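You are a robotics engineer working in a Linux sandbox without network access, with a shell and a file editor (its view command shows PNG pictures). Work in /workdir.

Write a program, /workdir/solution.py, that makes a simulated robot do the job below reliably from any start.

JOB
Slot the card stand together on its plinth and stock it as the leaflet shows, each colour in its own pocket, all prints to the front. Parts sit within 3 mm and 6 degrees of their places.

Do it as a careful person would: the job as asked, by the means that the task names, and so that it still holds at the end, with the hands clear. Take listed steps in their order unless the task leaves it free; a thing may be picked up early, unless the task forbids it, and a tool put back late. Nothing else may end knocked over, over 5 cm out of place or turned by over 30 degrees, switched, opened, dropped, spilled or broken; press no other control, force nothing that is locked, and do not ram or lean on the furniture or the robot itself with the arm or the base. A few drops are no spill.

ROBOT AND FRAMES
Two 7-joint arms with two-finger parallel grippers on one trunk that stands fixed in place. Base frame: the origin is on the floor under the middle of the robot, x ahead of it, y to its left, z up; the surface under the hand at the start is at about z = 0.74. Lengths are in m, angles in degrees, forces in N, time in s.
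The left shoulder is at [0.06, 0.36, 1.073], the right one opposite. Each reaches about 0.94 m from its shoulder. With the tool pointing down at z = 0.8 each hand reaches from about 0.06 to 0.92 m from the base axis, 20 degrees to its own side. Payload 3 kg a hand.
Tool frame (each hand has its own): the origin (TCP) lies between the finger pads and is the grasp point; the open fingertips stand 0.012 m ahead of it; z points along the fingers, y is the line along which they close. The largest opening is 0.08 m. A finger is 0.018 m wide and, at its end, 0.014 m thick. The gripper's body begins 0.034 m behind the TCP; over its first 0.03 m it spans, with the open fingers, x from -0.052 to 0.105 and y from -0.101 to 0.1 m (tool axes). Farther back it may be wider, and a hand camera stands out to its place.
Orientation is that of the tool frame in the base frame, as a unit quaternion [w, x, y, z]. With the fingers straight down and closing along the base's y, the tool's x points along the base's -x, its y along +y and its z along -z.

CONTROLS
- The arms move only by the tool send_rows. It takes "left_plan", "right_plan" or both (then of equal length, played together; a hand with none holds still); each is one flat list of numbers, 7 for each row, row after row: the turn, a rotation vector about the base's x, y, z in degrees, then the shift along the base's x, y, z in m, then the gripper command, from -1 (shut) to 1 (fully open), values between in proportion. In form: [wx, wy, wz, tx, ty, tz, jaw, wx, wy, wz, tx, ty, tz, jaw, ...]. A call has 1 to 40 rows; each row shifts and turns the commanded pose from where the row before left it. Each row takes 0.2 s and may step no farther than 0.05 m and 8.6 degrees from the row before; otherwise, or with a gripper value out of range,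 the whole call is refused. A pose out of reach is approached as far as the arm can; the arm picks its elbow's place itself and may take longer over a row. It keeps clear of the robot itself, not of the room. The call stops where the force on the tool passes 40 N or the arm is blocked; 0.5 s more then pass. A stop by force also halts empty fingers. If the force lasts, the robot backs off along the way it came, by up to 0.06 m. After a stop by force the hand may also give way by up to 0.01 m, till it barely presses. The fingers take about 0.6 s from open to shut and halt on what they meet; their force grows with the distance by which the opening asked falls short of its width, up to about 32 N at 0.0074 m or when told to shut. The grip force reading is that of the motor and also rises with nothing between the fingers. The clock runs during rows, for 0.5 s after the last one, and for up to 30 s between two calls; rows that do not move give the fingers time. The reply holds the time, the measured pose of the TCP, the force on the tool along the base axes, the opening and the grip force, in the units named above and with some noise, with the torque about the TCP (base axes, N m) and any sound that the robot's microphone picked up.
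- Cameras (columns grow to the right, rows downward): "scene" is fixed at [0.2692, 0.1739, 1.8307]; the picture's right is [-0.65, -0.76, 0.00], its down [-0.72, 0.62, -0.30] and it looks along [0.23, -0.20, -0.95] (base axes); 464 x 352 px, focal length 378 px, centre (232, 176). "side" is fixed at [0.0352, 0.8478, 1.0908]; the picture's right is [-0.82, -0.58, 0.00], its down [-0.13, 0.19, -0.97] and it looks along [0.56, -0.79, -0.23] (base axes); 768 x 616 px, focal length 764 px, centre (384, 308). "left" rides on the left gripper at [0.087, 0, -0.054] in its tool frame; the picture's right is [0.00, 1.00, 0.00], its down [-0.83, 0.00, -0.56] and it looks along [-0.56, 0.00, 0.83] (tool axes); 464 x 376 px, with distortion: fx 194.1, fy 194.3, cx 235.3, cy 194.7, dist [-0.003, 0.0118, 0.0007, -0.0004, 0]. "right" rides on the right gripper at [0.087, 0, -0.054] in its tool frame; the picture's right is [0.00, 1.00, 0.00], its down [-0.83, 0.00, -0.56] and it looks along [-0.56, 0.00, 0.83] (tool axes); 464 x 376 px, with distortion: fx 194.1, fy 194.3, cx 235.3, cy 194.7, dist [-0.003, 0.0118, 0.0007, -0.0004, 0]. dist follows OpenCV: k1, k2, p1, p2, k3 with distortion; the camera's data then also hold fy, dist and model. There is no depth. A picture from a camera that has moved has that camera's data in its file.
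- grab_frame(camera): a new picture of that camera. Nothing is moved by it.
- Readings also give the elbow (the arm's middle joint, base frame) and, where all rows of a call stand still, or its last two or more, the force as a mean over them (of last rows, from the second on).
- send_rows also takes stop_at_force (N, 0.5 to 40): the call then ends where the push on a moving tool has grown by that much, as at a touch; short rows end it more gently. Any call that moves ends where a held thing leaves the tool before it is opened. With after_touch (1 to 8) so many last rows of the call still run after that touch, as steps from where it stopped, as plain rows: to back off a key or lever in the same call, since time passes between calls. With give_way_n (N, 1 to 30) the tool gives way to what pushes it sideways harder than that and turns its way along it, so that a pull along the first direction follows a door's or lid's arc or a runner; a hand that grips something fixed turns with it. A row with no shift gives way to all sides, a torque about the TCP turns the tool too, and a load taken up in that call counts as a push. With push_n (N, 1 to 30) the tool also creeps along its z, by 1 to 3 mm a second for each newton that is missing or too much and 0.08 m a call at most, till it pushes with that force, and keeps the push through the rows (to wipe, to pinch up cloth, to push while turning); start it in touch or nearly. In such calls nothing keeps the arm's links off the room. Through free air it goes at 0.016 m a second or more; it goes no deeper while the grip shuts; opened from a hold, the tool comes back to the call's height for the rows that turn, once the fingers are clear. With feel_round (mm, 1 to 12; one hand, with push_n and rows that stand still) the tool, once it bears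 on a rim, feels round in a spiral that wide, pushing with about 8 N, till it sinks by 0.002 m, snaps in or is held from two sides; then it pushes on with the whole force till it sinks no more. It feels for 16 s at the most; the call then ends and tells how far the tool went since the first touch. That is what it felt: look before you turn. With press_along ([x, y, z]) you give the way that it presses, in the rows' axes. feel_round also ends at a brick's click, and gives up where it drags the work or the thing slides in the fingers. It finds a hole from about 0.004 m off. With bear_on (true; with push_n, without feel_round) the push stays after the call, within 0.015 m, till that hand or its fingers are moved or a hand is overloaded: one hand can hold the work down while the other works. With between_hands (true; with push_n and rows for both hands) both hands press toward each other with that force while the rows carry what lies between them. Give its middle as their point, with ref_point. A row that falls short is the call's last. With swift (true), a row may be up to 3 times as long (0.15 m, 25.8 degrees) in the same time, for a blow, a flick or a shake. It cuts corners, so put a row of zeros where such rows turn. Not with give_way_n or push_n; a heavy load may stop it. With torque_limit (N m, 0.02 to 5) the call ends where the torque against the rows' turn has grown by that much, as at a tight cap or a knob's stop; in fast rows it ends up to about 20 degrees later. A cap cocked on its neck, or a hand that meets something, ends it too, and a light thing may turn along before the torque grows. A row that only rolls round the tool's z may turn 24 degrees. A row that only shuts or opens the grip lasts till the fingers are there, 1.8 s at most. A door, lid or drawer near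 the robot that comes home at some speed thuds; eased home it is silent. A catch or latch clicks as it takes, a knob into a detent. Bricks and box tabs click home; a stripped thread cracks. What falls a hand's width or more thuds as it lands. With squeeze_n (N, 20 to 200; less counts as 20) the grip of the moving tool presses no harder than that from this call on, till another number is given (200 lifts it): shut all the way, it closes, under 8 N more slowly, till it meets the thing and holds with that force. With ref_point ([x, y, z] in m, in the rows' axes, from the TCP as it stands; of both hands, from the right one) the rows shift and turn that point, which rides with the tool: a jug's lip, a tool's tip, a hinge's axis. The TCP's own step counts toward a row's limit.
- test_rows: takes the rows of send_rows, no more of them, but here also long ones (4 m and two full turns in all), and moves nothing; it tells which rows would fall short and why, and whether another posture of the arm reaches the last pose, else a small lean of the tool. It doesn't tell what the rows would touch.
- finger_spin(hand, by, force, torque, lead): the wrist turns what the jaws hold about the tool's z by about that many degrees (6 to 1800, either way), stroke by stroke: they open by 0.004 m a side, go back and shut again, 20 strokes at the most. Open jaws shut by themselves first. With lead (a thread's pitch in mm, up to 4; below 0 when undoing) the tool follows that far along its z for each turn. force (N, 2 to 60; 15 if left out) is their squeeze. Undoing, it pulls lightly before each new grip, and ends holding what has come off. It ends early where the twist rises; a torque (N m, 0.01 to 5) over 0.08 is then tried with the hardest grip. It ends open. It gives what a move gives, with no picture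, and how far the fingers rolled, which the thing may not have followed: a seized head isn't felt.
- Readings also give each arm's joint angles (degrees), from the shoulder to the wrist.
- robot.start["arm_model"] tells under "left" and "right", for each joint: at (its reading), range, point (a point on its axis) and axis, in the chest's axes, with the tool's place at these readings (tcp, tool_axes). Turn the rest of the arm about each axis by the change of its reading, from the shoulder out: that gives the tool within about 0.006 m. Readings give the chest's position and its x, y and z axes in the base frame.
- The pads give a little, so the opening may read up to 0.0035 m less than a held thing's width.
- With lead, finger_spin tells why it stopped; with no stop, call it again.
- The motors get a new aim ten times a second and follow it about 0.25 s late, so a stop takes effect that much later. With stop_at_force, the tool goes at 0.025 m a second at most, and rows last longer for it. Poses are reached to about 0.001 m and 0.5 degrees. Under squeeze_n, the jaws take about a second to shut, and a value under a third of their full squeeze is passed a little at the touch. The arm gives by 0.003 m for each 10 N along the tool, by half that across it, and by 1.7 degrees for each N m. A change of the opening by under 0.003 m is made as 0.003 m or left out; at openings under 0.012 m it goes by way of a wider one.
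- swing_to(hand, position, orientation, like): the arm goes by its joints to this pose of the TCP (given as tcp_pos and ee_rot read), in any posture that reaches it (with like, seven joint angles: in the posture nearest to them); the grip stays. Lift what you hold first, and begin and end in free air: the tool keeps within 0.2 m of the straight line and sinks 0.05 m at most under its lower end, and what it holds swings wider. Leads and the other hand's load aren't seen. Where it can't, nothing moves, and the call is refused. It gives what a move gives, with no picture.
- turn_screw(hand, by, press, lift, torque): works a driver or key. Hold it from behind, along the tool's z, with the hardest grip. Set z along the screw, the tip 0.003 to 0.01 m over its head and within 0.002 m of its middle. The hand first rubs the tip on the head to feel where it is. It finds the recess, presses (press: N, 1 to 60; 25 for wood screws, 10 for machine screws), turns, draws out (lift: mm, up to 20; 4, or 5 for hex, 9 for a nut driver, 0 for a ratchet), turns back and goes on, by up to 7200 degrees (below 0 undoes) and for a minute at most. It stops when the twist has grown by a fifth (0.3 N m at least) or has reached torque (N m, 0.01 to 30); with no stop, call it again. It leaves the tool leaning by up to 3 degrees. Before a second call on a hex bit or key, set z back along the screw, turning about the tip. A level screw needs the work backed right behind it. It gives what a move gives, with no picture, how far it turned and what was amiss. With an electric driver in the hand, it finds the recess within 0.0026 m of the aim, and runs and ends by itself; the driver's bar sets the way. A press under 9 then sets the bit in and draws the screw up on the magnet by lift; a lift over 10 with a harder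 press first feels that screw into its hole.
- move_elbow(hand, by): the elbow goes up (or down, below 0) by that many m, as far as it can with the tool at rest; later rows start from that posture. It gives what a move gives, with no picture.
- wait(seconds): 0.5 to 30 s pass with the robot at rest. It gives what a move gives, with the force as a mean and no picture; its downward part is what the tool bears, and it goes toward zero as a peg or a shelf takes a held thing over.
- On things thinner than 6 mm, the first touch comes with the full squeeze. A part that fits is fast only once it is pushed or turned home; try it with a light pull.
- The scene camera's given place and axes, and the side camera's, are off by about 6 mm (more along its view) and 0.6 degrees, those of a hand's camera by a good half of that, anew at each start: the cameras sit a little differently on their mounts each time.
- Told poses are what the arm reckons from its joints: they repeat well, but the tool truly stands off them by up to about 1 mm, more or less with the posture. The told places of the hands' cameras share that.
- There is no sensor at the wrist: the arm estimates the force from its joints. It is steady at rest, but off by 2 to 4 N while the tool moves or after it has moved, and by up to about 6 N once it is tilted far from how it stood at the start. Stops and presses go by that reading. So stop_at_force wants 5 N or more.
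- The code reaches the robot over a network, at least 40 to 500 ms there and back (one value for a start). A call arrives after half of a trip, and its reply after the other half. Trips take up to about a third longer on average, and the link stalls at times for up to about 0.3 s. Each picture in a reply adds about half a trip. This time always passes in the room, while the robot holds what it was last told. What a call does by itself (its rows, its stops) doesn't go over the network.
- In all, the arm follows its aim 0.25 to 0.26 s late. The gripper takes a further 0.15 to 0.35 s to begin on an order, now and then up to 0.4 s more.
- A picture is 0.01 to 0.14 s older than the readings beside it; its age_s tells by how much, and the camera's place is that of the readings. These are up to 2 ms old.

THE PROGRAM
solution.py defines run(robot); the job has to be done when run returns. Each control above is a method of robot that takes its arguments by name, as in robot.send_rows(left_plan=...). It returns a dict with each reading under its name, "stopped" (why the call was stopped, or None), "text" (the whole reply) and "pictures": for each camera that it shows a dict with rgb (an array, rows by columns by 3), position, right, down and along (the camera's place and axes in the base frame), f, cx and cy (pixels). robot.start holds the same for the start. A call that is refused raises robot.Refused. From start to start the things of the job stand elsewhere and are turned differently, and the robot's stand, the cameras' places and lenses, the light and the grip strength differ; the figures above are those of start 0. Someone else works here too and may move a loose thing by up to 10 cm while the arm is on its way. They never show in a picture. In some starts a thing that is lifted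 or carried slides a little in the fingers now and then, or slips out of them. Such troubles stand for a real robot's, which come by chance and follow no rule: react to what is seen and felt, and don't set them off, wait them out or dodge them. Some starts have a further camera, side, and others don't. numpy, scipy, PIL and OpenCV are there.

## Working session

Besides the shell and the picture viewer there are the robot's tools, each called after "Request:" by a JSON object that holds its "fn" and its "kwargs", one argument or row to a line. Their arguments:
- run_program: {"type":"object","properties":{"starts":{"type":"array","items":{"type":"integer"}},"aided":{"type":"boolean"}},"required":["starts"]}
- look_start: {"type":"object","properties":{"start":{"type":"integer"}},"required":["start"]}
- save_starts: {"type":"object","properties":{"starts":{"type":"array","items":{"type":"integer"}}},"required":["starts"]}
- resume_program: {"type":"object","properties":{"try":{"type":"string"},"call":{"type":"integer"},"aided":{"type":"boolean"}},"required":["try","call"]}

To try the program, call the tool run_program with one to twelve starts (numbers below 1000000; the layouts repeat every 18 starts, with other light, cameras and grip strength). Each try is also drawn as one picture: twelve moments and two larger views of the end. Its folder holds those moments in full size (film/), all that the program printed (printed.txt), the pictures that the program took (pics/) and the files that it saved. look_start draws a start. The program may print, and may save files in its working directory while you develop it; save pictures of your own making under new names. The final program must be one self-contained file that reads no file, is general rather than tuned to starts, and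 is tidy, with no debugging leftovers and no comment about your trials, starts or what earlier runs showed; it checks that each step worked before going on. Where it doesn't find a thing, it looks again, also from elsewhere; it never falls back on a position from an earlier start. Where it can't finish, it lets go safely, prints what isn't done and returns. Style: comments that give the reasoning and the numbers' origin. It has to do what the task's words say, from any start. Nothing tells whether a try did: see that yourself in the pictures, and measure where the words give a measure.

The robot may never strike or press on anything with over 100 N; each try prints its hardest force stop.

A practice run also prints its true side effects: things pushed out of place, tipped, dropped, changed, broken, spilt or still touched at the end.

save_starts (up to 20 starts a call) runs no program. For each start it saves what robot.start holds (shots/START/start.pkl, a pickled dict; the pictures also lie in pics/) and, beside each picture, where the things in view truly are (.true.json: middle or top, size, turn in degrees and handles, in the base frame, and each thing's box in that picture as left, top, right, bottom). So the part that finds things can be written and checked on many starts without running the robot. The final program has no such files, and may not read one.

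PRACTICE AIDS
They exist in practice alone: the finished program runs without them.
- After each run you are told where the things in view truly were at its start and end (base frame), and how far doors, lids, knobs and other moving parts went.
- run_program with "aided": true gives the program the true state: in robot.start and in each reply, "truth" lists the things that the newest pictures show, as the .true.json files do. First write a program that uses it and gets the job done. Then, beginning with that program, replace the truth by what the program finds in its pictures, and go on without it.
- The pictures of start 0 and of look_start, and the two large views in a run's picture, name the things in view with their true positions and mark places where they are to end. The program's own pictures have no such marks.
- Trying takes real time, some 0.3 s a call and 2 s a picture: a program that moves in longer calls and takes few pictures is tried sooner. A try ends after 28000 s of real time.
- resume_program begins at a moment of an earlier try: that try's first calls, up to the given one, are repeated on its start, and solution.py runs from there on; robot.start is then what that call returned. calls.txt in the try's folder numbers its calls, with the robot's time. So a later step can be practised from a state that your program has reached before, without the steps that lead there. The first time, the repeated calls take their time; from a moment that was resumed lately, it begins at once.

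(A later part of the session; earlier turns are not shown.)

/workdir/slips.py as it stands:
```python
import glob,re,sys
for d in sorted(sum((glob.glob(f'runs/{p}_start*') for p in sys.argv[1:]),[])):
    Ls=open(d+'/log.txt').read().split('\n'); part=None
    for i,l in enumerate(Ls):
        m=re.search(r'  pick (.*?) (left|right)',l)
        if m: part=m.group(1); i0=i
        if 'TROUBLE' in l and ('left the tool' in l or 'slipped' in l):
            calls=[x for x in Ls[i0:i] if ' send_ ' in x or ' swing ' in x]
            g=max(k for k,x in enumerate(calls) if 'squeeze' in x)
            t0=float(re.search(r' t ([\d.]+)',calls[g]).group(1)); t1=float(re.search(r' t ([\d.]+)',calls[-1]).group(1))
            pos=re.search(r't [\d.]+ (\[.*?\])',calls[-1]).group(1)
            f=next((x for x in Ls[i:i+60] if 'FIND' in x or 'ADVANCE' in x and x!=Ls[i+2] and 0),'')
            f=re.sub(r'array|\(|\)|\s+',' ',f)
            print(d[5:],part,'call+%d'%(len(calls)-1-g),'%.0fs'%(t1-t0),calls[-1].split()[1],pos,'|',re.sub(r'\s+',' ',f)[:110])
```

Request:
{"fn": "run_program", "kwargs": {
  "starts": [156,157,158,159,160,161,162,163,164,165,166,167]
}}

```text
start 156: the program ran to its end; ended at 1436 s after 649 calls; force stops 0; side effects: none; picture: runs/061_start156/film.png
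truly, at the start (base frame, m): card stand plinth middle [0.57, -0.022, 0.748], turned -84.0 degrees; price sign middle [0.435, 0.31, 0.77], turned -100.0 degrees; low cross board middle [0.479, 0.302, 0.777], turned -100.0 degrees; cross board middle [0.523, 0.294, 0.792], turned -100.0 degrees; cross board middle [0.568, 0.286, 0.792], turned -100.0 degrees; tall cross board middle [0.612, 0.278, 0.797], turned -100.0 degrees; stepped cheek middle [0.656, 0.27, 0.802], turned -100.0 degrees; stepped cheek middle [0.7, 0.263, 0.802], turned -100.0 degrees; pocket shelf middle [0.395, -0.31, 0.778], turned -90.0 degrees; pocket shelf middle [0.454, -0.31, 0.778], turned -90.0 degrees; pocket shelf middle [0.513, -0.31, 0.778], turned -90.0 degrees; note card pack middle [0.669, -0.458, 0.79], turned -157.0 degrees; note card pack middle [0.739, -0.328, 0.79], turned -100.0 degrees; note card pack middle [0.558, -0.473, 0.79], turned -146.0 degrees; note card pack middle [0.648, -0.355, 0.798], turned -131.0 degrees; note card pack middle [0.615, -0.132, 0.764], turned 7.0 degrees
truly, at the end (base frame, m): card stand plinth middle [0.571, -0.023, 0.748], turned -84.0 degrees; price sign middle [0.498, -0.031, 0.767], turned -84.0 degrees; low cross board middle [0.529, -0.028, 0.787], turned -84.0 degrees; cross board middle [0.565, -0.024, 0.802], turned -84.0 degrees; cross board middle [0.6, -0.02, 0.832], turned -84.0 degrees; tall cross board middle [0.636, -0.016, 0.867], turned -84.0 degrees; stepped cheek middle [0.59, -0.092, 0.799], turned 6.0 degrees; stepped cheek middle [0.575, 0.048, 0.799], turned 6.0 degrees; pocket shelf middle [0.547, -0.027, 0.812], turned 96.0 degrees; pocket shelf middle [0.618, -0.018, 0.872], turned -84.0 degrees; pocket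 shelf middle [0.582, -0.021, 0.842], turned -84.0 degrees; note card pack middle [0.543, 0.017, 0.837], turned -84.0 degrees; note card pack middle [0.551, -0.07, 0.837], turned -84.0 degrees; note card pack middle [0.577, 0.022, 0.867], turned -83.0 degrees; note card pack middle [0.587, -0.066, 0.867], turned -83.0 degrees; note card pack middle [0.614, 0.024, 0.897], turned -84.0 degrees

start 157: the program ran to its end; ended at 1290 s after 674 calls; force stops 0; side effects: none; picture: runs/061_start157/film.png
truly, at the start (base frame, m): card stand plinth middle [0.516, 0.065, 0.748], turned -90.0 degrees; price sign middle [0.387, 0.319, 0.77], turned -77.0 degrees; low cross board middle [0.431, 0.329, 0.777], turned -77.0 degrees; cross board middle [0.475, 0.339, 0.792], turned -77.0 degrees; cross board middle [0.519, 0.349, 0.792], turned -77.0 degrees; tall cross board middle [0.563, 0.359, 0.797], turned -77.0 degrees; stepped cheek middle [0.607, 0.369, 0.802], turned -77.0 degrees; stepped cheek middle [0.65, 0.378, 0.802], turned -77.0 degrees; pocket shelf middle [0.304, -0.164, 0.774], turned -97.0 degrees; pocket shelf middle [0.404, -0.21, 0.778], turned -90.0 degrees; pocket shelf middle [0.463, -0.21, 0.778], turned -90.0 degrees; note card pack middle [0.598, -0.399, 0.752], turned -133.0 degrees; note card pack middle [0.701, -0.143, 0.768], turned -89.0 degrees; note card pack middle [0.522, -0.266, 0.798], turned -90.0 degrees; note card pack middle [0.733, -0.25, 0.79], turned 60.0 degrees; note card pack middle [0.578, -0.154, 0.798], turned -90.0 degrees
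truly, at the end (base frame, m): card stand plinth middle [0.517, 0.065, 0.748], turned -90.0 degrees; price sign middle [0.443, 0.064, 0.767], turned -90.0 degrees; low cross board middle [0.474, 0.065, 0.787], turned -90.0 degrees; cross board middle [0.511, 0.065, 0.802], turned -90.0 degrees; cross board middle [0.546, 0.065, 0.832], turned -90.0 degrees; tall cross board middle [0.582, 0.066, 0.867], turned -89.0 degrees; stepped cheek middle [0.529, -0.005, 0.799], turned 0.0 degrees; stepped cheek middle [0.528, 0.135, 0.799], turned 1.0 degrees; pocket shelf middle [0.564, 0.065, 0.872], turned 90.0 degrees; pocket shelf middle [0.529, 0.065, 0.842], turned 90.0 degrees; pocket shelf middle [0.492, 0.065, 0.812], turned -90.0 degrees; note card pack middle [0.492, 0.11, 0.837], turned -89.0 degrees; note card pack middle [0.493, 0.021, 0.837], turned -89.0 degrees; note card pack middle [0.528, 0.109, 0.867], turned -90.0 degrees; note card pack middle [0.529, 0.022, 0.867], turned -90.0 degrees; note card pack middle [0.564, 0.108, 0.897], turned -89.0 degrees

start 158: the program ran to its end; ended at 1053 s after 625 calls; force stops 0; side effects: none; picture: runs/061_start158/film.png
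truly, at the start (base frame, m): card stand plinth middle [0.602, 0.127, 0.748], turned -89.0 degrees; price sign middle [0.461, 0.448, 0.77], turned -105.0 degrees; low cross board middle [0.504, 0.437, 0.777], turned -105.0 degrees; cross board middle [0.548, 0.425, 0.792], turned -105.0 degrees; cross board middle [0.591, 0.413, 0.792], turned -105.0 degrees; tall cross board middle [0.635, 0.401, 0.797], turned -105.0 degrees; stepped cheek middle [0.678, 0.389, 0.802], turned -105.0 degrees; stepped cheek middle [0.721, 0.377, 0.802], turned -105.0 degrees; pocket shelf middle [0.445, -0.21, 0.778], turned -90.0 degrees; pocket shelf middle [0.496, -0.255, 0.778], turned 88.0 degrees; pocket shelf middle [0.563, -0.21, 0.778], turned -90.0 degrees; note card pack middle [0.678, -0.266, 0.798], turned -90.0 degrees; note card pack middle [0.753, -0.095, 0.798], turned -170.0 degrees; note card pack middle [0.622, -0.266, 0.798], turned -90.0 degrees; note card pack middle [0.75, -0.223, 0.798], turned 110.0 degrees; note card pack middle [0.678, -0.154, 0.798], turned -90.0 degrees
truly, at the end (base frame, m): card stand plinth middle [0.602, 0.127, 0.748], turned -89.0 degrees; price sign middle [0.528, 0.125, 0.767], turned -89.0 degrees; low cross board middle [0.559, 0.126, 0.787], turned -89.0 degrees; cross board middle [0.595, 0.126, 0.802], turned -89.0 degrees; cross board middle [0.631, 0.127, 0.832], turned -89.0 degrees; tall cross board middle [0.667, 0.128, 0.867], turned -89.0 degrees; stepped cheek middle [0.615, 0.057, 0.799], turned 1.0 degrees; stepped cheek middle [0.612, 0.197, 0.799], turned 1.0 degrees; pocket shelf middle [0.613, 0.127, 0.842], turned 91.0 degrees; pocket shelf middle [0.649, 0.129, 0.872], turned -89.0 degrees; pocket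 shelf middle [0.577, 0.126, 0.812], turned -89.0 degrees; note card pack middle [0.576, 0.17, 0.837], turned -89.0 degrees; note card pack middle [0.577, 0.083, 0.837], turned -89.0 degrees; note card pack middle [0.612, 0.169, 0.867], turned -89.0 degrees; note card pack middle [0.614, 0.083, 0.867], turned -89.0 degrees; note card pack middle [0.649, 0.171, 0.897], turned -88.0 degrees

start 159: the program ran to its end; ended at 1344 s after 682 calls; force stops 0; side effects: none; picture: runs/061_start159/film.png
truly, at the start (base frame, m): card stand plinth middle [0.5, -0.017, 0.748], turned -106.0 degrees; price sign middle [0.38, 0.258, 0.77], turned -92.0 degrees; low cross board middle [0.425, 0.256, 0.777], turned -92.0 degrees; cross board middle [0.47, 0.254, 0.792], turned -92.0 degrees; cross board middle [0.515, 0.252, 0.792], turned -92.0 degrees; tall cross board middle [0.56, 0.25, 0.797], turned -92.0 degrees; stepped cheek middle [0.605, 0.248, 0.802], turned -92.0 degrees; stepped cheek middle [0.65, 0.246, 0.802], turned -92.0 degrees; pocket shelf middle [0.345, -0.31, 0.778], turned -90.0 degrees; pocket shelf middle [0.404, -0.31, 0.778], turned -90.0 degrees; pocket shelf middle [0.463, -0.31, 0.778], turned -90.0 degrees; note card pack middle [0.578, -0.366, 0.798], turned -90.0 degrees; note card pack middle [0.65, -0.219, 0.798], turned -47.0 degrees; note card pack middle [0.522, -0.366, 0.798], turned -90.0 degrees; note card pack middle [0.725, -0.383, 0.752], turned -127.0 degrees; note card pack middle [0.578, -0.254, 0.798], turned -90.0 degrees
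truly, at the end (base frame, m): card stand plinth middle [0.5, -0.018, 0.748], turned -106.0 degrees; price sign middle [0.429, 0.002, 0.767], turned -106.0 degrees; low cross board middle [0.458, -0.006, 0.787], turned -106.0 degrees; cross board middle [0.493, -0.016, 0.802], turned -106.0 degrees; cross board middle [0.528, -0.026, 0.832], turned -106.0 degrees; tall cross board middle [0.562, -0.036, 0.867], turned -106.0 degrees; stepped cheek middle [0.491, -0.088, 0.799], turned -16.0 degrees; stepped cheek middle [0.529, 0.046, 0.799], turned -16.0 degrees; pocket shelf middle [0.476, -0.012, 0.812], turned 74.0 degrees; pocket shelf middle [0.545, -0.031, 0.872], turned -106.0 degrees; pocket shelf middle [0.511, -0.02, 0.842], turned -106.0 degrees; note card pack middle [0.487, 0.031, 0.837], turned -105.0 degrees; note card pack middle [0.464, -0.054, 0.837], turned -106.0 degrees; note card pack middle [0.522, 0.022, 0.867], turned -105.0 degrees; note card pack middle [0.498, -0.064, 0.867], turned -106.0 degrees; note card pack middle [0.557, 0.012, 0.897], turned -106.0 degrees

start 160: the program ran to its end; ended at 1172 s after 645 calls; force stops 0; side effects: none; picture: runs/061_start160/film.png
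truly, at the start (base frame, m): card stand plinth middle [0.468, -0.022, 0.748], turned -87.0 degrees; price sign middle [0.31, 0.227, 0.77], turned -75.0 degrees; low cross board middle [0.353, 0.239, 0.777], turned -75.0 degrees; cross board middle [0.397, 0.25, 0.792], turned -75.0 degrees; cross board middle [0.44, 0.262, 0.792], turned -75.0 degrees; tall cross board middle [0.484, 0.273, 0.797], turned -75.0 degrees; stepped cheek middle [0.527, 0.285, 0.802], turned -75.0 degrees; stepped cheek middle [0.571, 0.296, 0.802], turned -75.0 degrees; pocket shelf middle [0.276, -0.261, 0.778], turned -106.0 degrees; pocket shelf middle [0.349, -0.305, 0.778], turned -92.0 degrees; pocket shelf middle [0.418, -0.359, 0.778], turned -88.0 degrees; note card pack middle [0.543, -0.391, 0.798], turned -30.0 degrees; note card pack middle [0.593, -0.31, 0.798], turned 3.0 degrees; note card pack middle [0.467, -0.457, 0.795], turned -102.0 degrees; note card pack middle [0.698, -0.323, 0.79], turned 22.0 degrees; note card pack middle [0.54, -0.221, 0.798], turned 142.0 degrees
truly, at the end (base frame, m): card stand plinth middle [0.468, -0.022, 0.748], turned -87.0 degrees; price sign middle [0.395, -0.025, 0.767], turned -87.0 degrees; low cross board middle [0.426, -0.024, 0.787], turned -87.0 degrees; cross board middle [0.462, -0.022, 0.802], turned -87.0 degrees; cross board middle [0.498, -0.021, 0.832], turned -87.0 degrees; tall cross board middle [0.534, -0.019, 0.867], turned -87.0 degrees; stepped cheek middle [0.483, -0.092, 0.799], turned 3.0 degrees; stepped cheek middle [0.477, 0.048, 0.799], turned 3.0 degrees; pocket shelf middle [0.517, -0.02, 0.872], turned 93.0 degrees; pocket shelf middle [0.48, -0.02, 0.842], turned 93.0 degrees; pocket shelf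 middle [0.443, -0.023, 0.812], turned -87.0 degrees; note card pack middle [0.443, 0.02, 0.837], turned -88.0 degrees; note card pack middle [0.445, -0.068, 0.837], turned -87.0 degrees; note card pack middle [0.478, 0.023, 0.867], turned -88.0 degrees; note card pack middle [0.481, -0.065, 0.867], turned -87.0 degrees; note card pack middle [0.514, 0.022, 0.897], turned -88.0 degrees

start 161: the program ran to its end; ended at 1518 s after 884 calls; force stops 0; side effects: none; picture: runs/061_start161/film.png
truly, at the start (base frame, m): card stand plinth middle [0.469, -0.024, 0.748], turned -96.0 degrees; price sign middle [0.308, 0.271, 0.77], turned -89.0 degrees; low cross board middle [0.353, 0.272, 0.777], turned -89.0 degrees; cross board middle [0.398, 0.273, 0.792], turned -89.0 degrees; cross board middle [0.443, 0.274, 0.792], turned -89.0 degrees; tall cross board middle [0.488, 0.275, 0.797], turned -89.0 degrees; stepped cheek middle [0.533, 0.276, 0.802], turned -89.0 degrees; stepped cheek middle [0.578, 0.276, 0.802], turned -89.0 degrees; pocket shelf middle [0.295, -0.31, 0.778], turned -90.0 degrees; pocket shelf middle [0.354, -0.31, 0.778], turned -90.0 degrees; pocket shelf middle [0.413, -0.31, 0.778], turned -90.0 degrees; note card pack middle [0.616, -0.508, 0.752], turned 178.0 degrees; note card pack middle [0.712, -0.327, 0.79], turned 69.0 degrees; note card pack middle [0.472, -0.366, 0.798], turned -90.0 degrees; note card pack middle [0.634, -0.376, 0.795], turned 16.0 degrees; note card pack middle [0.528, -0.254, 0.798], turned -90.0 degrees
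truly, at the end (base frame, m): card stand plinth middle [0.47, -0.022, 0.748], turned -97.0 degrees; price sign middle [0.396, -0.013, 0.767], turned -97.0 degrees; low cross board middle [0.427, -0.017, 0.787], turned -97.0 degrees; cross board middle [0.463, -0.021, 0.802], turned 83.0 degrees; cross board middle [0.499, -0.026, 0.832], turned -97.0 degrees; tall cross board middle [0.534, -0.031, 0.867], turned -97.0 degrees; stepped cheek middle [0.472, -0.093, 0.799], turned -7.0 degrees; stepped cheek middle [0.49, 0.046, 0.799], turned -7.0 degrees; pocket shelf middle [0.481, -0.025, 0.842], turned 83.0 degrees; pocket shelf middle [0.516, -0.028, 0.872], turned 83.0 degrees; pocket shelf middle [0.446, -0.019, 0.812], turned -97.0 degrees; note card pack middle [0.45, 0.025, 0.837], turned -97.0 degrees; note card pack middle [0.44, -0.062, 0.837], turned -98.0 degrees; note card pack middle [0.487, 0.019, 0.867], turned -98.0 degrees; note card pack middle [0.476, -0.067, 0.867], turned -97.0 degrees; note card pack middle [0.523, 0.015, 0.897], turned -98.0 degrees

start 162: the program ran to its end; ended at 1095 s after 628 calls; force stops 0; side effects: none; picture: runs/061_start162/film.png
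truly, at the start (base frame, m): card stand plinth middle [0.516, -0.044, 0.748], turned -94.0 degrees; price sign middle [0.38, 0.315, 0.77], turned -72.0 degrees; low cross board middle [0.423, 0.329, 0.777], turned -72.0 degrees; cross board middle [0.466, 0.342, 0.792], turned -72.0 degrees; cross board middle [0.509, 0.356, 0.792], turned -72.0 degrees; tall cross board middle [0.552, 0.37, 0.797], turned -72.0 degrees; stepped cheek middle [0.595, 0.384, 0.802], turned -72.0 degrees; stepped cheek middle [0.637, 0.398, 0.802], turned -72.0 degrees; pocket shelf middle [0.3, -0.325, 0.773], turned -87.0 degrees; pocket shelf middle [0.404, -0.31, 0.778], turned -90.0 degrees; pocket shelf middle [0.463, -0.31, 0.778], turned -90.0 degrees; note card pack middle [0.578, -0.366, 0.798], turned -90.0 degrees; note card pack middle [0.632, -0.24, 0.798], turned 72.0 degrees; note card pack middle [0.522, -0.366, 0.798], turned -90.0 degrees; note card pack middle [0.7, -0.311, 0.79], turned -121.0 degrees; note card pack middle [0.578, -0.254, 0.798], turned -90.0 degrees
truly, at the end (base frame, m): card stand plinth middle [0.516, -0.044, 0.748], turned -94.0 degrees; price sign middle [0.443, -0.038, 0.767], turned -94.0 degrees; low cross board middle [0.474, -0.041, 0.787], turned -94.0 degrees; cross board middle [0.51, -0.043, 0.802], turned -94.0 degrees; cross board middle [0.546, -0.046, 0.832], turned -94.0 degrees; tall cross board middle [0.582, -0.048, 0.867], turned -94.0 degrees; stepped cheek middle [0.523, -0.114, 0.799], turned -4.0 degrees; stepped cheek middle [0.532, 0.025, 0.799], turned -4.0 degrees; pocket shelf middle [0.491, -0.042, 0.812], turned 86.0 degrees; pocket shelf middle [0.564, -0.048, 0.872], turned 86.0 degrees; pocket shelf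 middle [0.527, -0.045, 0.842], turned -94.0 degrees; note card pack middle [0.495, 0.002, 0.837], turned -94.0 degrees; note card pack middle [0.488, -0.085, 0.837], turned -93.0 degrees; note card pack middle [0.531, -0.003, 0.867], turned -93.0 degrees; note card pack middle [0.525, -0.09, 0.867], turned -95.0 degrees; note card pack middle [0.567, -0.004, 0.897], turned -93.0 degrees

start 163: the program ran to its end; ended at 1317 s after 708 calls; force stops 0; side effects: none; picture: runs/061_start163/film.png
truly, at the start (base frame, m): card stand plinth middle [0.528, -0.066, 0.748], turned -90.0 degrees; price sign middle [0.383, 0.251, 0.77], turned -96.0 degrees; low cross board middle [0.428, 0.246, 0.777], turned -96.0 degrees; cross board middle [0.473, 0.241, 0.792], turned -96.0 degrees; cross board middle [0.518, 0.236, 0.792], turned -96.0 degrees; tall cross board middle [0.562, 0.231, 0.797], turned -96.0 degrees; stepped cheek middle [0.607, 0.226, 0.802], turned -96.0 degrees; stepped cheek middle [0.652, 0.221, 0.802], turned -96.0 degrees; pocket shelf middle [0.345, -0.36, 0.778], turned -90.0 degrees; pocket shelf middle [0.404, -0.36, 0.778], turned -90.0 degrees; pocket shelf middle [0.463, -0.36, 0.778], turned -90.0 degrees; note card pack middle [0.624, -0.543, 0.752], turned -2.0 degrees; note card pack middle [0.701, -0.405, 0.79], turned 46.0 degrees; note card pack middle [0.525, -0.472, 0.798], turned 75.0 degrees; note card pack middle [0.791, -0.304, 0.79], turned 0.0 degrees; note card pack middle [0.578, -0.304, 0.798], turned -90.0 degrees
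truly, at the end (base frame, m): card stand plinth middle [0.528, -0.066, 0.748], turned -91.0 degrees; price sign middle [0.454, -0.066, 0.767], turned -91.0 degrees; low cross board middle [0.485, -0.066, 0.787], turned -91.0 degrees; cross board middle [0.521, -0.066, 0.802], turned -91.0 degrees; cross board middle [0.557, -0.067, 0.832], turned -91.0 degrees; tall cross board middle [0.593, -0.067, 0.867], turned -90.0 degrees; stepped cheek middle [0.539, -0.137, 0.799], turned -1.0 degrees; stepped cheek middle [0.54, 0.004, 0.799], turned -1.0 degrees; pocket shelf middle [0.503, -0.066, 0.812], turned 89.0 degrees; pocket shelf middle [0.575, -0.067, 0.872], turned 89.0 degrees; pocket shelf middle [0.539, -0.067, 0.842], turned -91.0 degrees; note card pack middle [0.504, -0.022, 0.837], turned -90.0 degrees; note card pack middle [0.502, -0.109, 0.837], turned -90.0 degrees; note card pack middle [0.539, -0.022, 0.867], turned -90.0 degrees; note card pack middle [0.538, -0.111, 0.867], turned -91.0 degrees; note card pack middle [0.576, -0.023, 0.897], turned -91.0 degrees

start 164: the program ran to its end; ended at 1219 s after 675 calls; force stops 0; side effects: none; picture: runs/061_start164/film.png
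truly, at the start (base frame, m): card stand plinth middle [0.618, -0.04, 0.748], turned -95.0 degrees; price sign middle [0.48, 0.283, 0.77], turned -70.0 degrees; low cross board middle [0.522, 0.298, 0.777], turned -70.0 degrees; cross board middle [0.564, 0.314, 0.792], turned -70.0 degrees; cross board middle [0.607, 0.329, 0.792], turned -70.0 degrees; tall cross board middle [0.649, 0.344, 0.797], turned -70.0 degrees; stepped cheek middle [0.691, 0.359, 0.802], turned -70.0 degrees; stepped cheek middle [0.734, 0.374, 0.802], turned -70.0 degrees; pocket shelf middle [0.455, -0.375, 0.778], turned -86.0 degrees; pocket shelf middle [0.504, -0.31, 0.778], turned -90.0 degrees; pocket shelf middle [0.572, -0.337, 0.778], turned -94.0 degrees; note card pack middle [0.796, -0.441, 0.79], turned -54.0 degrees; note card pack middle [0.804, -0.347, 0.79], turned 29.0 degrees; note card pack middle [0.622, -0.366, 0.798], turned -90.0 degrees; note card pack middle [0.813, -0.219, 0.768], turned 50.0 degrees; note card pack middle [0.678, -0.254, 0.798], turned -90.0 degrees
truly, at the end (base frame, m): card stand plinth middle [0.617, -0.04, 0.748], turned -95.0 degrees; price sign middle [0.543, -0.033, 0.767], turned -95.0 degrees; low cross board middle [0.574, -0.036, 0.787], turned -95.0 degrees; cross board middle [0.61, -0.04, 0.802], turned -95.0 degrees; cross board middle [0.646, -0.043, 0.832], turned -95.0 degrees; tall cross board middle [0.682, -0.047, 0.867], turned -95.0 degrees; stepped cheek middle [0.621, -0.111, 0.799], turned -5.0 degrees; stepped cheek middle [0.634, 0.028, 0.799], turned -5.0 degrees; pocket shelf middle [0.628, -0.043, 0.842], turned 84.0 degrees; pocket shelf middle [0.664, -0.045, 0.872], turned -95.0 degrees; pocket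 shelf middle [0.593, -0.038, 0.812], turned -95.0 degrees; note card pack middle [0.597, 0.004, 0.837], turned -97.0 degrees; note card pack middle [0.588, -0.082, 0.837], turned -96.0 degrees; note card pack middle [0.632, 0.002, 0.867], turned -97.0 degrees; note card pack middle [0.624, -0.085, 0.867], turned -96.0 degrees; note card pack middle [0.668, -0.002, 0.897], turned -96.0 degrees

start 165: the program ran to its end; ended at 1149 s after 671 calls; force stops 0; side effects: none; picture: runs/061_start165/film.png
truly, at the start (base frame, m): card stand plinth middle [0.464, -0.015, 0.748], turned -95.0 degrees; price sign middle [0.314, 0.242, 0.77], turned -82.0 degrees; low cross board middle [0.359, 0.248, 0.777], turned -82.0 degrees; cross board middle [0.403, 0.255, 0.792], turned -82.0 degrees; cross board middle [0.448, 0.262, 0.792], turned -82.0 degrees; tall cross board middle [0.492, 0.268, 0.797], turned -82.0 degrees; stepped cheek middle [0.537, 0.275, 0.802], turned -82.0 degrees; stepped cheek middle [0.581, 0.282, 0.802], turned -82.0 degrees; pocket shelf middle [0.295, -0.31, 0.778], turned -90.0 degrees; pocket shelf middle [0.354, -0.31, 0.778], turned -90.0 degrees; pocket shelf middle [0.413, -0.31, 0.778], turned -90.0 degrees; note card pack middle [0.537, -0.418, 0.798], turned 167.0 degrees; note card pack middle [0.533, -0.144, 0.766], turned 51.0 degrees; note card pack middle [0.472, -0.366, 0.798], turned -90.0 degrees; note card pack middle [0.654, -0.356, 0.79], turned -17.0 degrees; note card pack middle [0.528, -0.254, 0.798], turned -90.0 degrees
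truly, at the end (base frame, m): card stand plinth middle [0.464, -0.015, 0.748], turned -95.0 degrees; price sign middle [0.39, -0.009, 0.767], turned -95.0 degrees; low cross board middle [0.421, -0.012, 0.787], turned -95.0 degrees; cross board middle [0.457, -0.015, 0.802], turned -95.0 degrees; cross board middle [0.493, -0.018, 0.832], turned -95.0 degrees; tall cross board middle [0.529, -0.021, 0.867], turned -95.0 degrees; stepped cheek middle [0.469, -0.086, 0.799], turned -5.0 degrees; stepped cheek middle [0.481, 0.054, 0.799], turned -5.0 degrees; pocket shelf middle [0.475, -0.017, 0.842], turned 85.0 degrees; pocket shelf middle [0.511, -0.019, 0.872], turned 85.0 degrees; pocket shelf middle [0.44, -0.014, 0.812], turned -95.0 degrees; note card pack middle [0.442, 0.03, 0.837], turned -94.0 degrees; note card pack middle [0.436, -0.058, 0.837], turned -96.0 degrees; note card pack middle [0.479, 0.027, 0.867], turned -96.0 degrees; note card pack middle [0.472, -0.06, 0.867], turned -96.0 degrees; note card pack middle [0.515, 0.024, 0.897], turned -96.0 degrees

start 166: the program ran to its end; ended at 1786 s after 823 calls; force stops 0; side effects: none; picture: runs/061_start166/film.png
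truly, at the start (base frame, m): card stand plinth middle [0.472, -0.012, 0.748], turned -88.0 degrees; price sign middle [0.31, 0.23, 0.77], turned -78.0 degrees; low cross board middle [0.354, 0.239, 0.777], turned -78.0 degrees; cross board middle [0.398, 0.248, 0.792], turned -78.0 degrees; cross board middle [0.442, 0.258, 0.792], turned -78.0 degrees; tall cross board middle [0.486, 0.267, 0.797], turned -78.0 degrees; stepped cheek middle [0.53, 0.276, 0.802], turned -78.0 degrees; stepped cheek middle [0.574, 0.285, 0.802], turned -78.0 degrees; pocket shelf middle [0.293, -0.37, 0.778], turned 79.0 degrees; pocket shelf middle [0.359, -0.321, 0.778], turned -90.0 degrees; pocket shelf middle [0.418, -0.322, 0.778], turned -90.0 degrees; note card pack middle [0.615, -0.512, 0.752], turned -136.0 degrees; note card pack middle [0.678, -0.275, 0.752], turned 70.0 degrees; note card pack middle [0.476, -0.378, 0.798], turned -90.0 degrees; note card pack middle [0.675, -0.382, 0.752], turned 69.0 degrees; note card pack middle [0.53, -0.204, 0.798], turned 104.0 degrees
truly, at the end (base frame, m): card stand plinth middle [0.472, -0.01, 0.748], turned -87.0 degrees; price sign middle [0.398, -0.013, 0.767], turned -87.0 degrees; low cross board middle [0.429, -0.012, 0.787], turned -88.0 degrees; cross board middle [0.465, -0.01, 0.802], turned -88.0 degrees; cross board middle [0.501, -0.009, 0.832], turned -88.0 degrees; tall cross board middle [0.537, -0.007, 0.867], turned -88.0 degrees; stepped cheek middle [0.486, -0.079, 0.799], turned 3.0 degrees; stepped cheek middle [0.48, 0.06, 0.799], turned 3.0 degrees; pocket shelf middle [0.448, -0.011, 0.812], turned -88.0 degrees; pocket shelf middle [0.483, -0.011, 0.842], turned 93.0 degrees; pocket shelf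 middle [0.518, -0.008, 0.872], turned 92.0 degrees; note card pack middle [0.445, 0.033, 0.837], turned -87.0 degrees; note card pack middle [0.448, -0.055, 0.837], turned -88.0 degrees; note card pack middle [0.481, 0.035, 0.867], turned -87.0 degrees; note card pack middle [0.485, -0.054, 0.867], turned -88.0 degrees; note card pack middle [0.517, 0.034, 0.897], turned -87.0 degrees

start 167: the program ran to its end; ended at 1321 s after 681 calls; force stops 0; side effects: none; picture: runs/061_start167/film.png
truly, at the start (base frame, m): card stand plinth middle [0.457, -0.013, 0.748], turned -92.0 degrees; price sign middle [0.316, 0.361, 0.77], turned -100.0 degrees; low cross board middle [0.36, 0.353, 0.777], turned -100.0 degrees; cross board middle [0.404, 0.346, 0.792], turned -100.0 degrees; cross board middle [0.449, 0.338, 0.792], turned -100.0 degrees; tall cross board middle [0.493, 0.33, 0.797], turned -100.0 degrees; stepped cheek middle [0.537, 0.322, 0.802], turned -100.0 degrees; stepped cheek middle [0.582, 0.314, 0.802], turned -100.0 degrees; pocket shelf middle [0.295, -0.26, 0.778], turned -90.0 degrees; pocket shelf middle [0.354, -0.26, 0.778], turned -90.0 degrees; pocket shelf middle [0.413, -0.26, 0.778], turned -90.0 degrees; note card pack middle [0.543, -0.445, 0.752], turned -151.0 degrees; note card pack middle [0.568, -0.195, 0.798], turned 90.0 degrees; note card pack middle [0.395, -0.415, 0.79], turned 42.0 degrees; note card pack middle [0.652, -0.329, 0.79], turned 127.0 degrees; note card pack middle [0.528, -0.204, 0.798], turned -90.0 degrees
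truly, at the end (base frame, m): card stand plinth middle [0.457, -0.013, 0.748], turned -92.0 degrees; price sign middle [0.383, -0.011, 0.767], turned -92.0 degrees; low cross board middle [0.414, -0.012, 0.787], turned -91.0 degrees; cross board middle [0.45, -0.013, 0.802], turned -92.0 degrees; cross board middle [0.487, -0.014, 0.832], turned -92.0 degrees; tall cross board middle [0.522, -0.015, 0.867], turned -92.0 degrees; stepped cheek middle [0.466, -0.084, 0.799], turned -2.0 degrees; stepped cheek middle [0.47, 0.056, 0.799], turned -2.0 degrees; pocket shelf middle [0.468, -0.014, 0.842], turned -91.0 degrees; pocket shelf middle [0.504, -0.015, 0.872], turned 89.0 degrees; pocket shelf middle [0.432, -0.013, 0.812], turned -91.0 degrees; note card pack middle [0.434, 0.032, 0.837], turned -92.0 degrees; note card pack middle [0.43, -0.056, 0.837], turned -91.0 degrees; note card pack middle [0.47, 0.029, 0.867], turned -92.0 degrees; note card pack middle [0.468, -0.057, 0.867], turned -92.0 degrees; note card pack middle [0.506, 0.03, 0.897], turned -92.0 degrees
```

```bash
cd /workdir && cat chk.py vfin.py && python chk.py 061 2>&1 | tail -30; python slips.py 061 2>&1 | tail -30; for d in runs/061_*; do echo $d $(cat $d/printed.txt | head -c 300); done
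```

```text
# chk.py RUN 'start: plinth x y yaw  pink x y  yellow ... green' lines on stdin (mm) -> true vs measured pack errors
import sys,re,numpy as np
E=[]
for line in sys.stdin:
    n,*v=line.split(); v=np.array(v,float); p=v[:2]; P=v[3:].reshape(-1,2); a=np.radians(v[2]); R=np.array([[np.cos(a),-np.sin(a)],[np.sin(a),np.cos(a)]])
    e=(P-p)@R-np.array([[-44,-25],[44,-25],[-44,11],[44,11],[-44,47]])
    log=open(f'runs/{sys.argv[1]}_start{n}/log.txt').read(); out=[]
    for c,t in zip(('pink','yellow','blue','red','green'),e):
        m=np.array(re.findall(f'REL {c} pack \\[([^]]*)\\]',log)[-1].split(),float)[:2]; out.append('%4.1f,%4.1f(%4.1f,%4.1f)'%(*t,*m)); E.append([*t,*m])
    print(n,' '.join(out))
E=np.array(E); print('true sd',E[:,:2].std(0).round(2),'mean',E[:,:2].mean(0).round(2),'meas-true sd',(E[:,2:]-E[:,:2]).std(0).round(2),(E[:,2:]-E[:,:2]).mean(0).round(2))
# vfin.py RUN : the last hand-camera pictures of every start of a run, cropped round the stand
import cv2,sys,glob,numpy as np,re
ims=[]
for r in sorted(glob.glob(f'runs/{sys.argv[1]}_start*'),key=lambda s:int(s.split('start')[1])):
    fs=sorted(glob.glob(r+'/pics/*.png'),key=lambda f:int(re.findall(r'/(\d+)_',f)[-1]))
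    fs=[f for f in fs if 'left' in f or 'right' in f][-int((sys.argv+['2'])[2]):]
    im=cv2.imread(fs[-1] if len(sys.argv)<4 else fs[0]); im=im[30:346,70:394].copy()
    cv2.putText(im,r.split('start')[1],(3,18),0,.6,(0,0,255),2); ims.append(im)
while len(ims)%4: ims.append(0*ims[0])
cv2.imwrite('v/a.png',np.vstack([np.hstack(ims[i:i+4]) for i in range(0,len(ims),4)]))
Traceback (most recent call last):
  File "/workdir/chk.py", line 11, in <module>
    E=np.array(E); print('true sd',E[:,:2].std(0).round(2),'mean',E[:,:2].mean(0).round(2),'meas-true sd',(E[:,2:]-E[:,:2]).std(0).round(2),(E[:,2:]-E[:,:2]).mean(0).round(2))
                                   ~^^^^^^
IndexError: too many indices for array: array is 1-dimensional, but 2 were indexed
061_start163 board 1 call+1 1s send_ [428.2 246.5 841.3] | 
061_start163 red pack call+2 4s send_ [ 776.8 -303.9  966.5] | [594] FIND red pack True [ 795.03, -302.04, 789.99] , [0., 0., 1.] 
061_start165 shelf 1 call+1 2s send_ [ 354.3 -310.3  835.9] | [303] FIND shelf 1 True [ 355.9 , -311.34, 777.2 ] , [0. , 0.02, 1. ] 
061_start166 board 1 call+3 5s swing [428.8  27.1 922.7] | [135] FIND board 1 True [422.94, 31.55, 794.86] , [0.11, 0.11, 0.99] 
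061_start166 pink pack call+1 1s send_ [334.5 -28.1 870.6] | [493] FIND pink pack True [336.4 , -27.94, 790. ] , [-0., 0., 1.] 
061_start166 yellow pack call+3 10s send_ [327.  -25.2 863. ] | [580] FIND yellow pack True [354.24, -62.93, 777.77] , [-0.51, 0.85, -0.17] 
runs/061_start156
runs/061_start157
runs/061_start158
runs/061_start159
runs/061_start160
runs/061_start161
runs/061_start162
runs/061_start163
runs/061_start164
runs/061_start165
runs/061_start166
runs/061_start167
```

```bash
cd /workdir && python vfin.py 061 && echo ok
```

```text
ok
```

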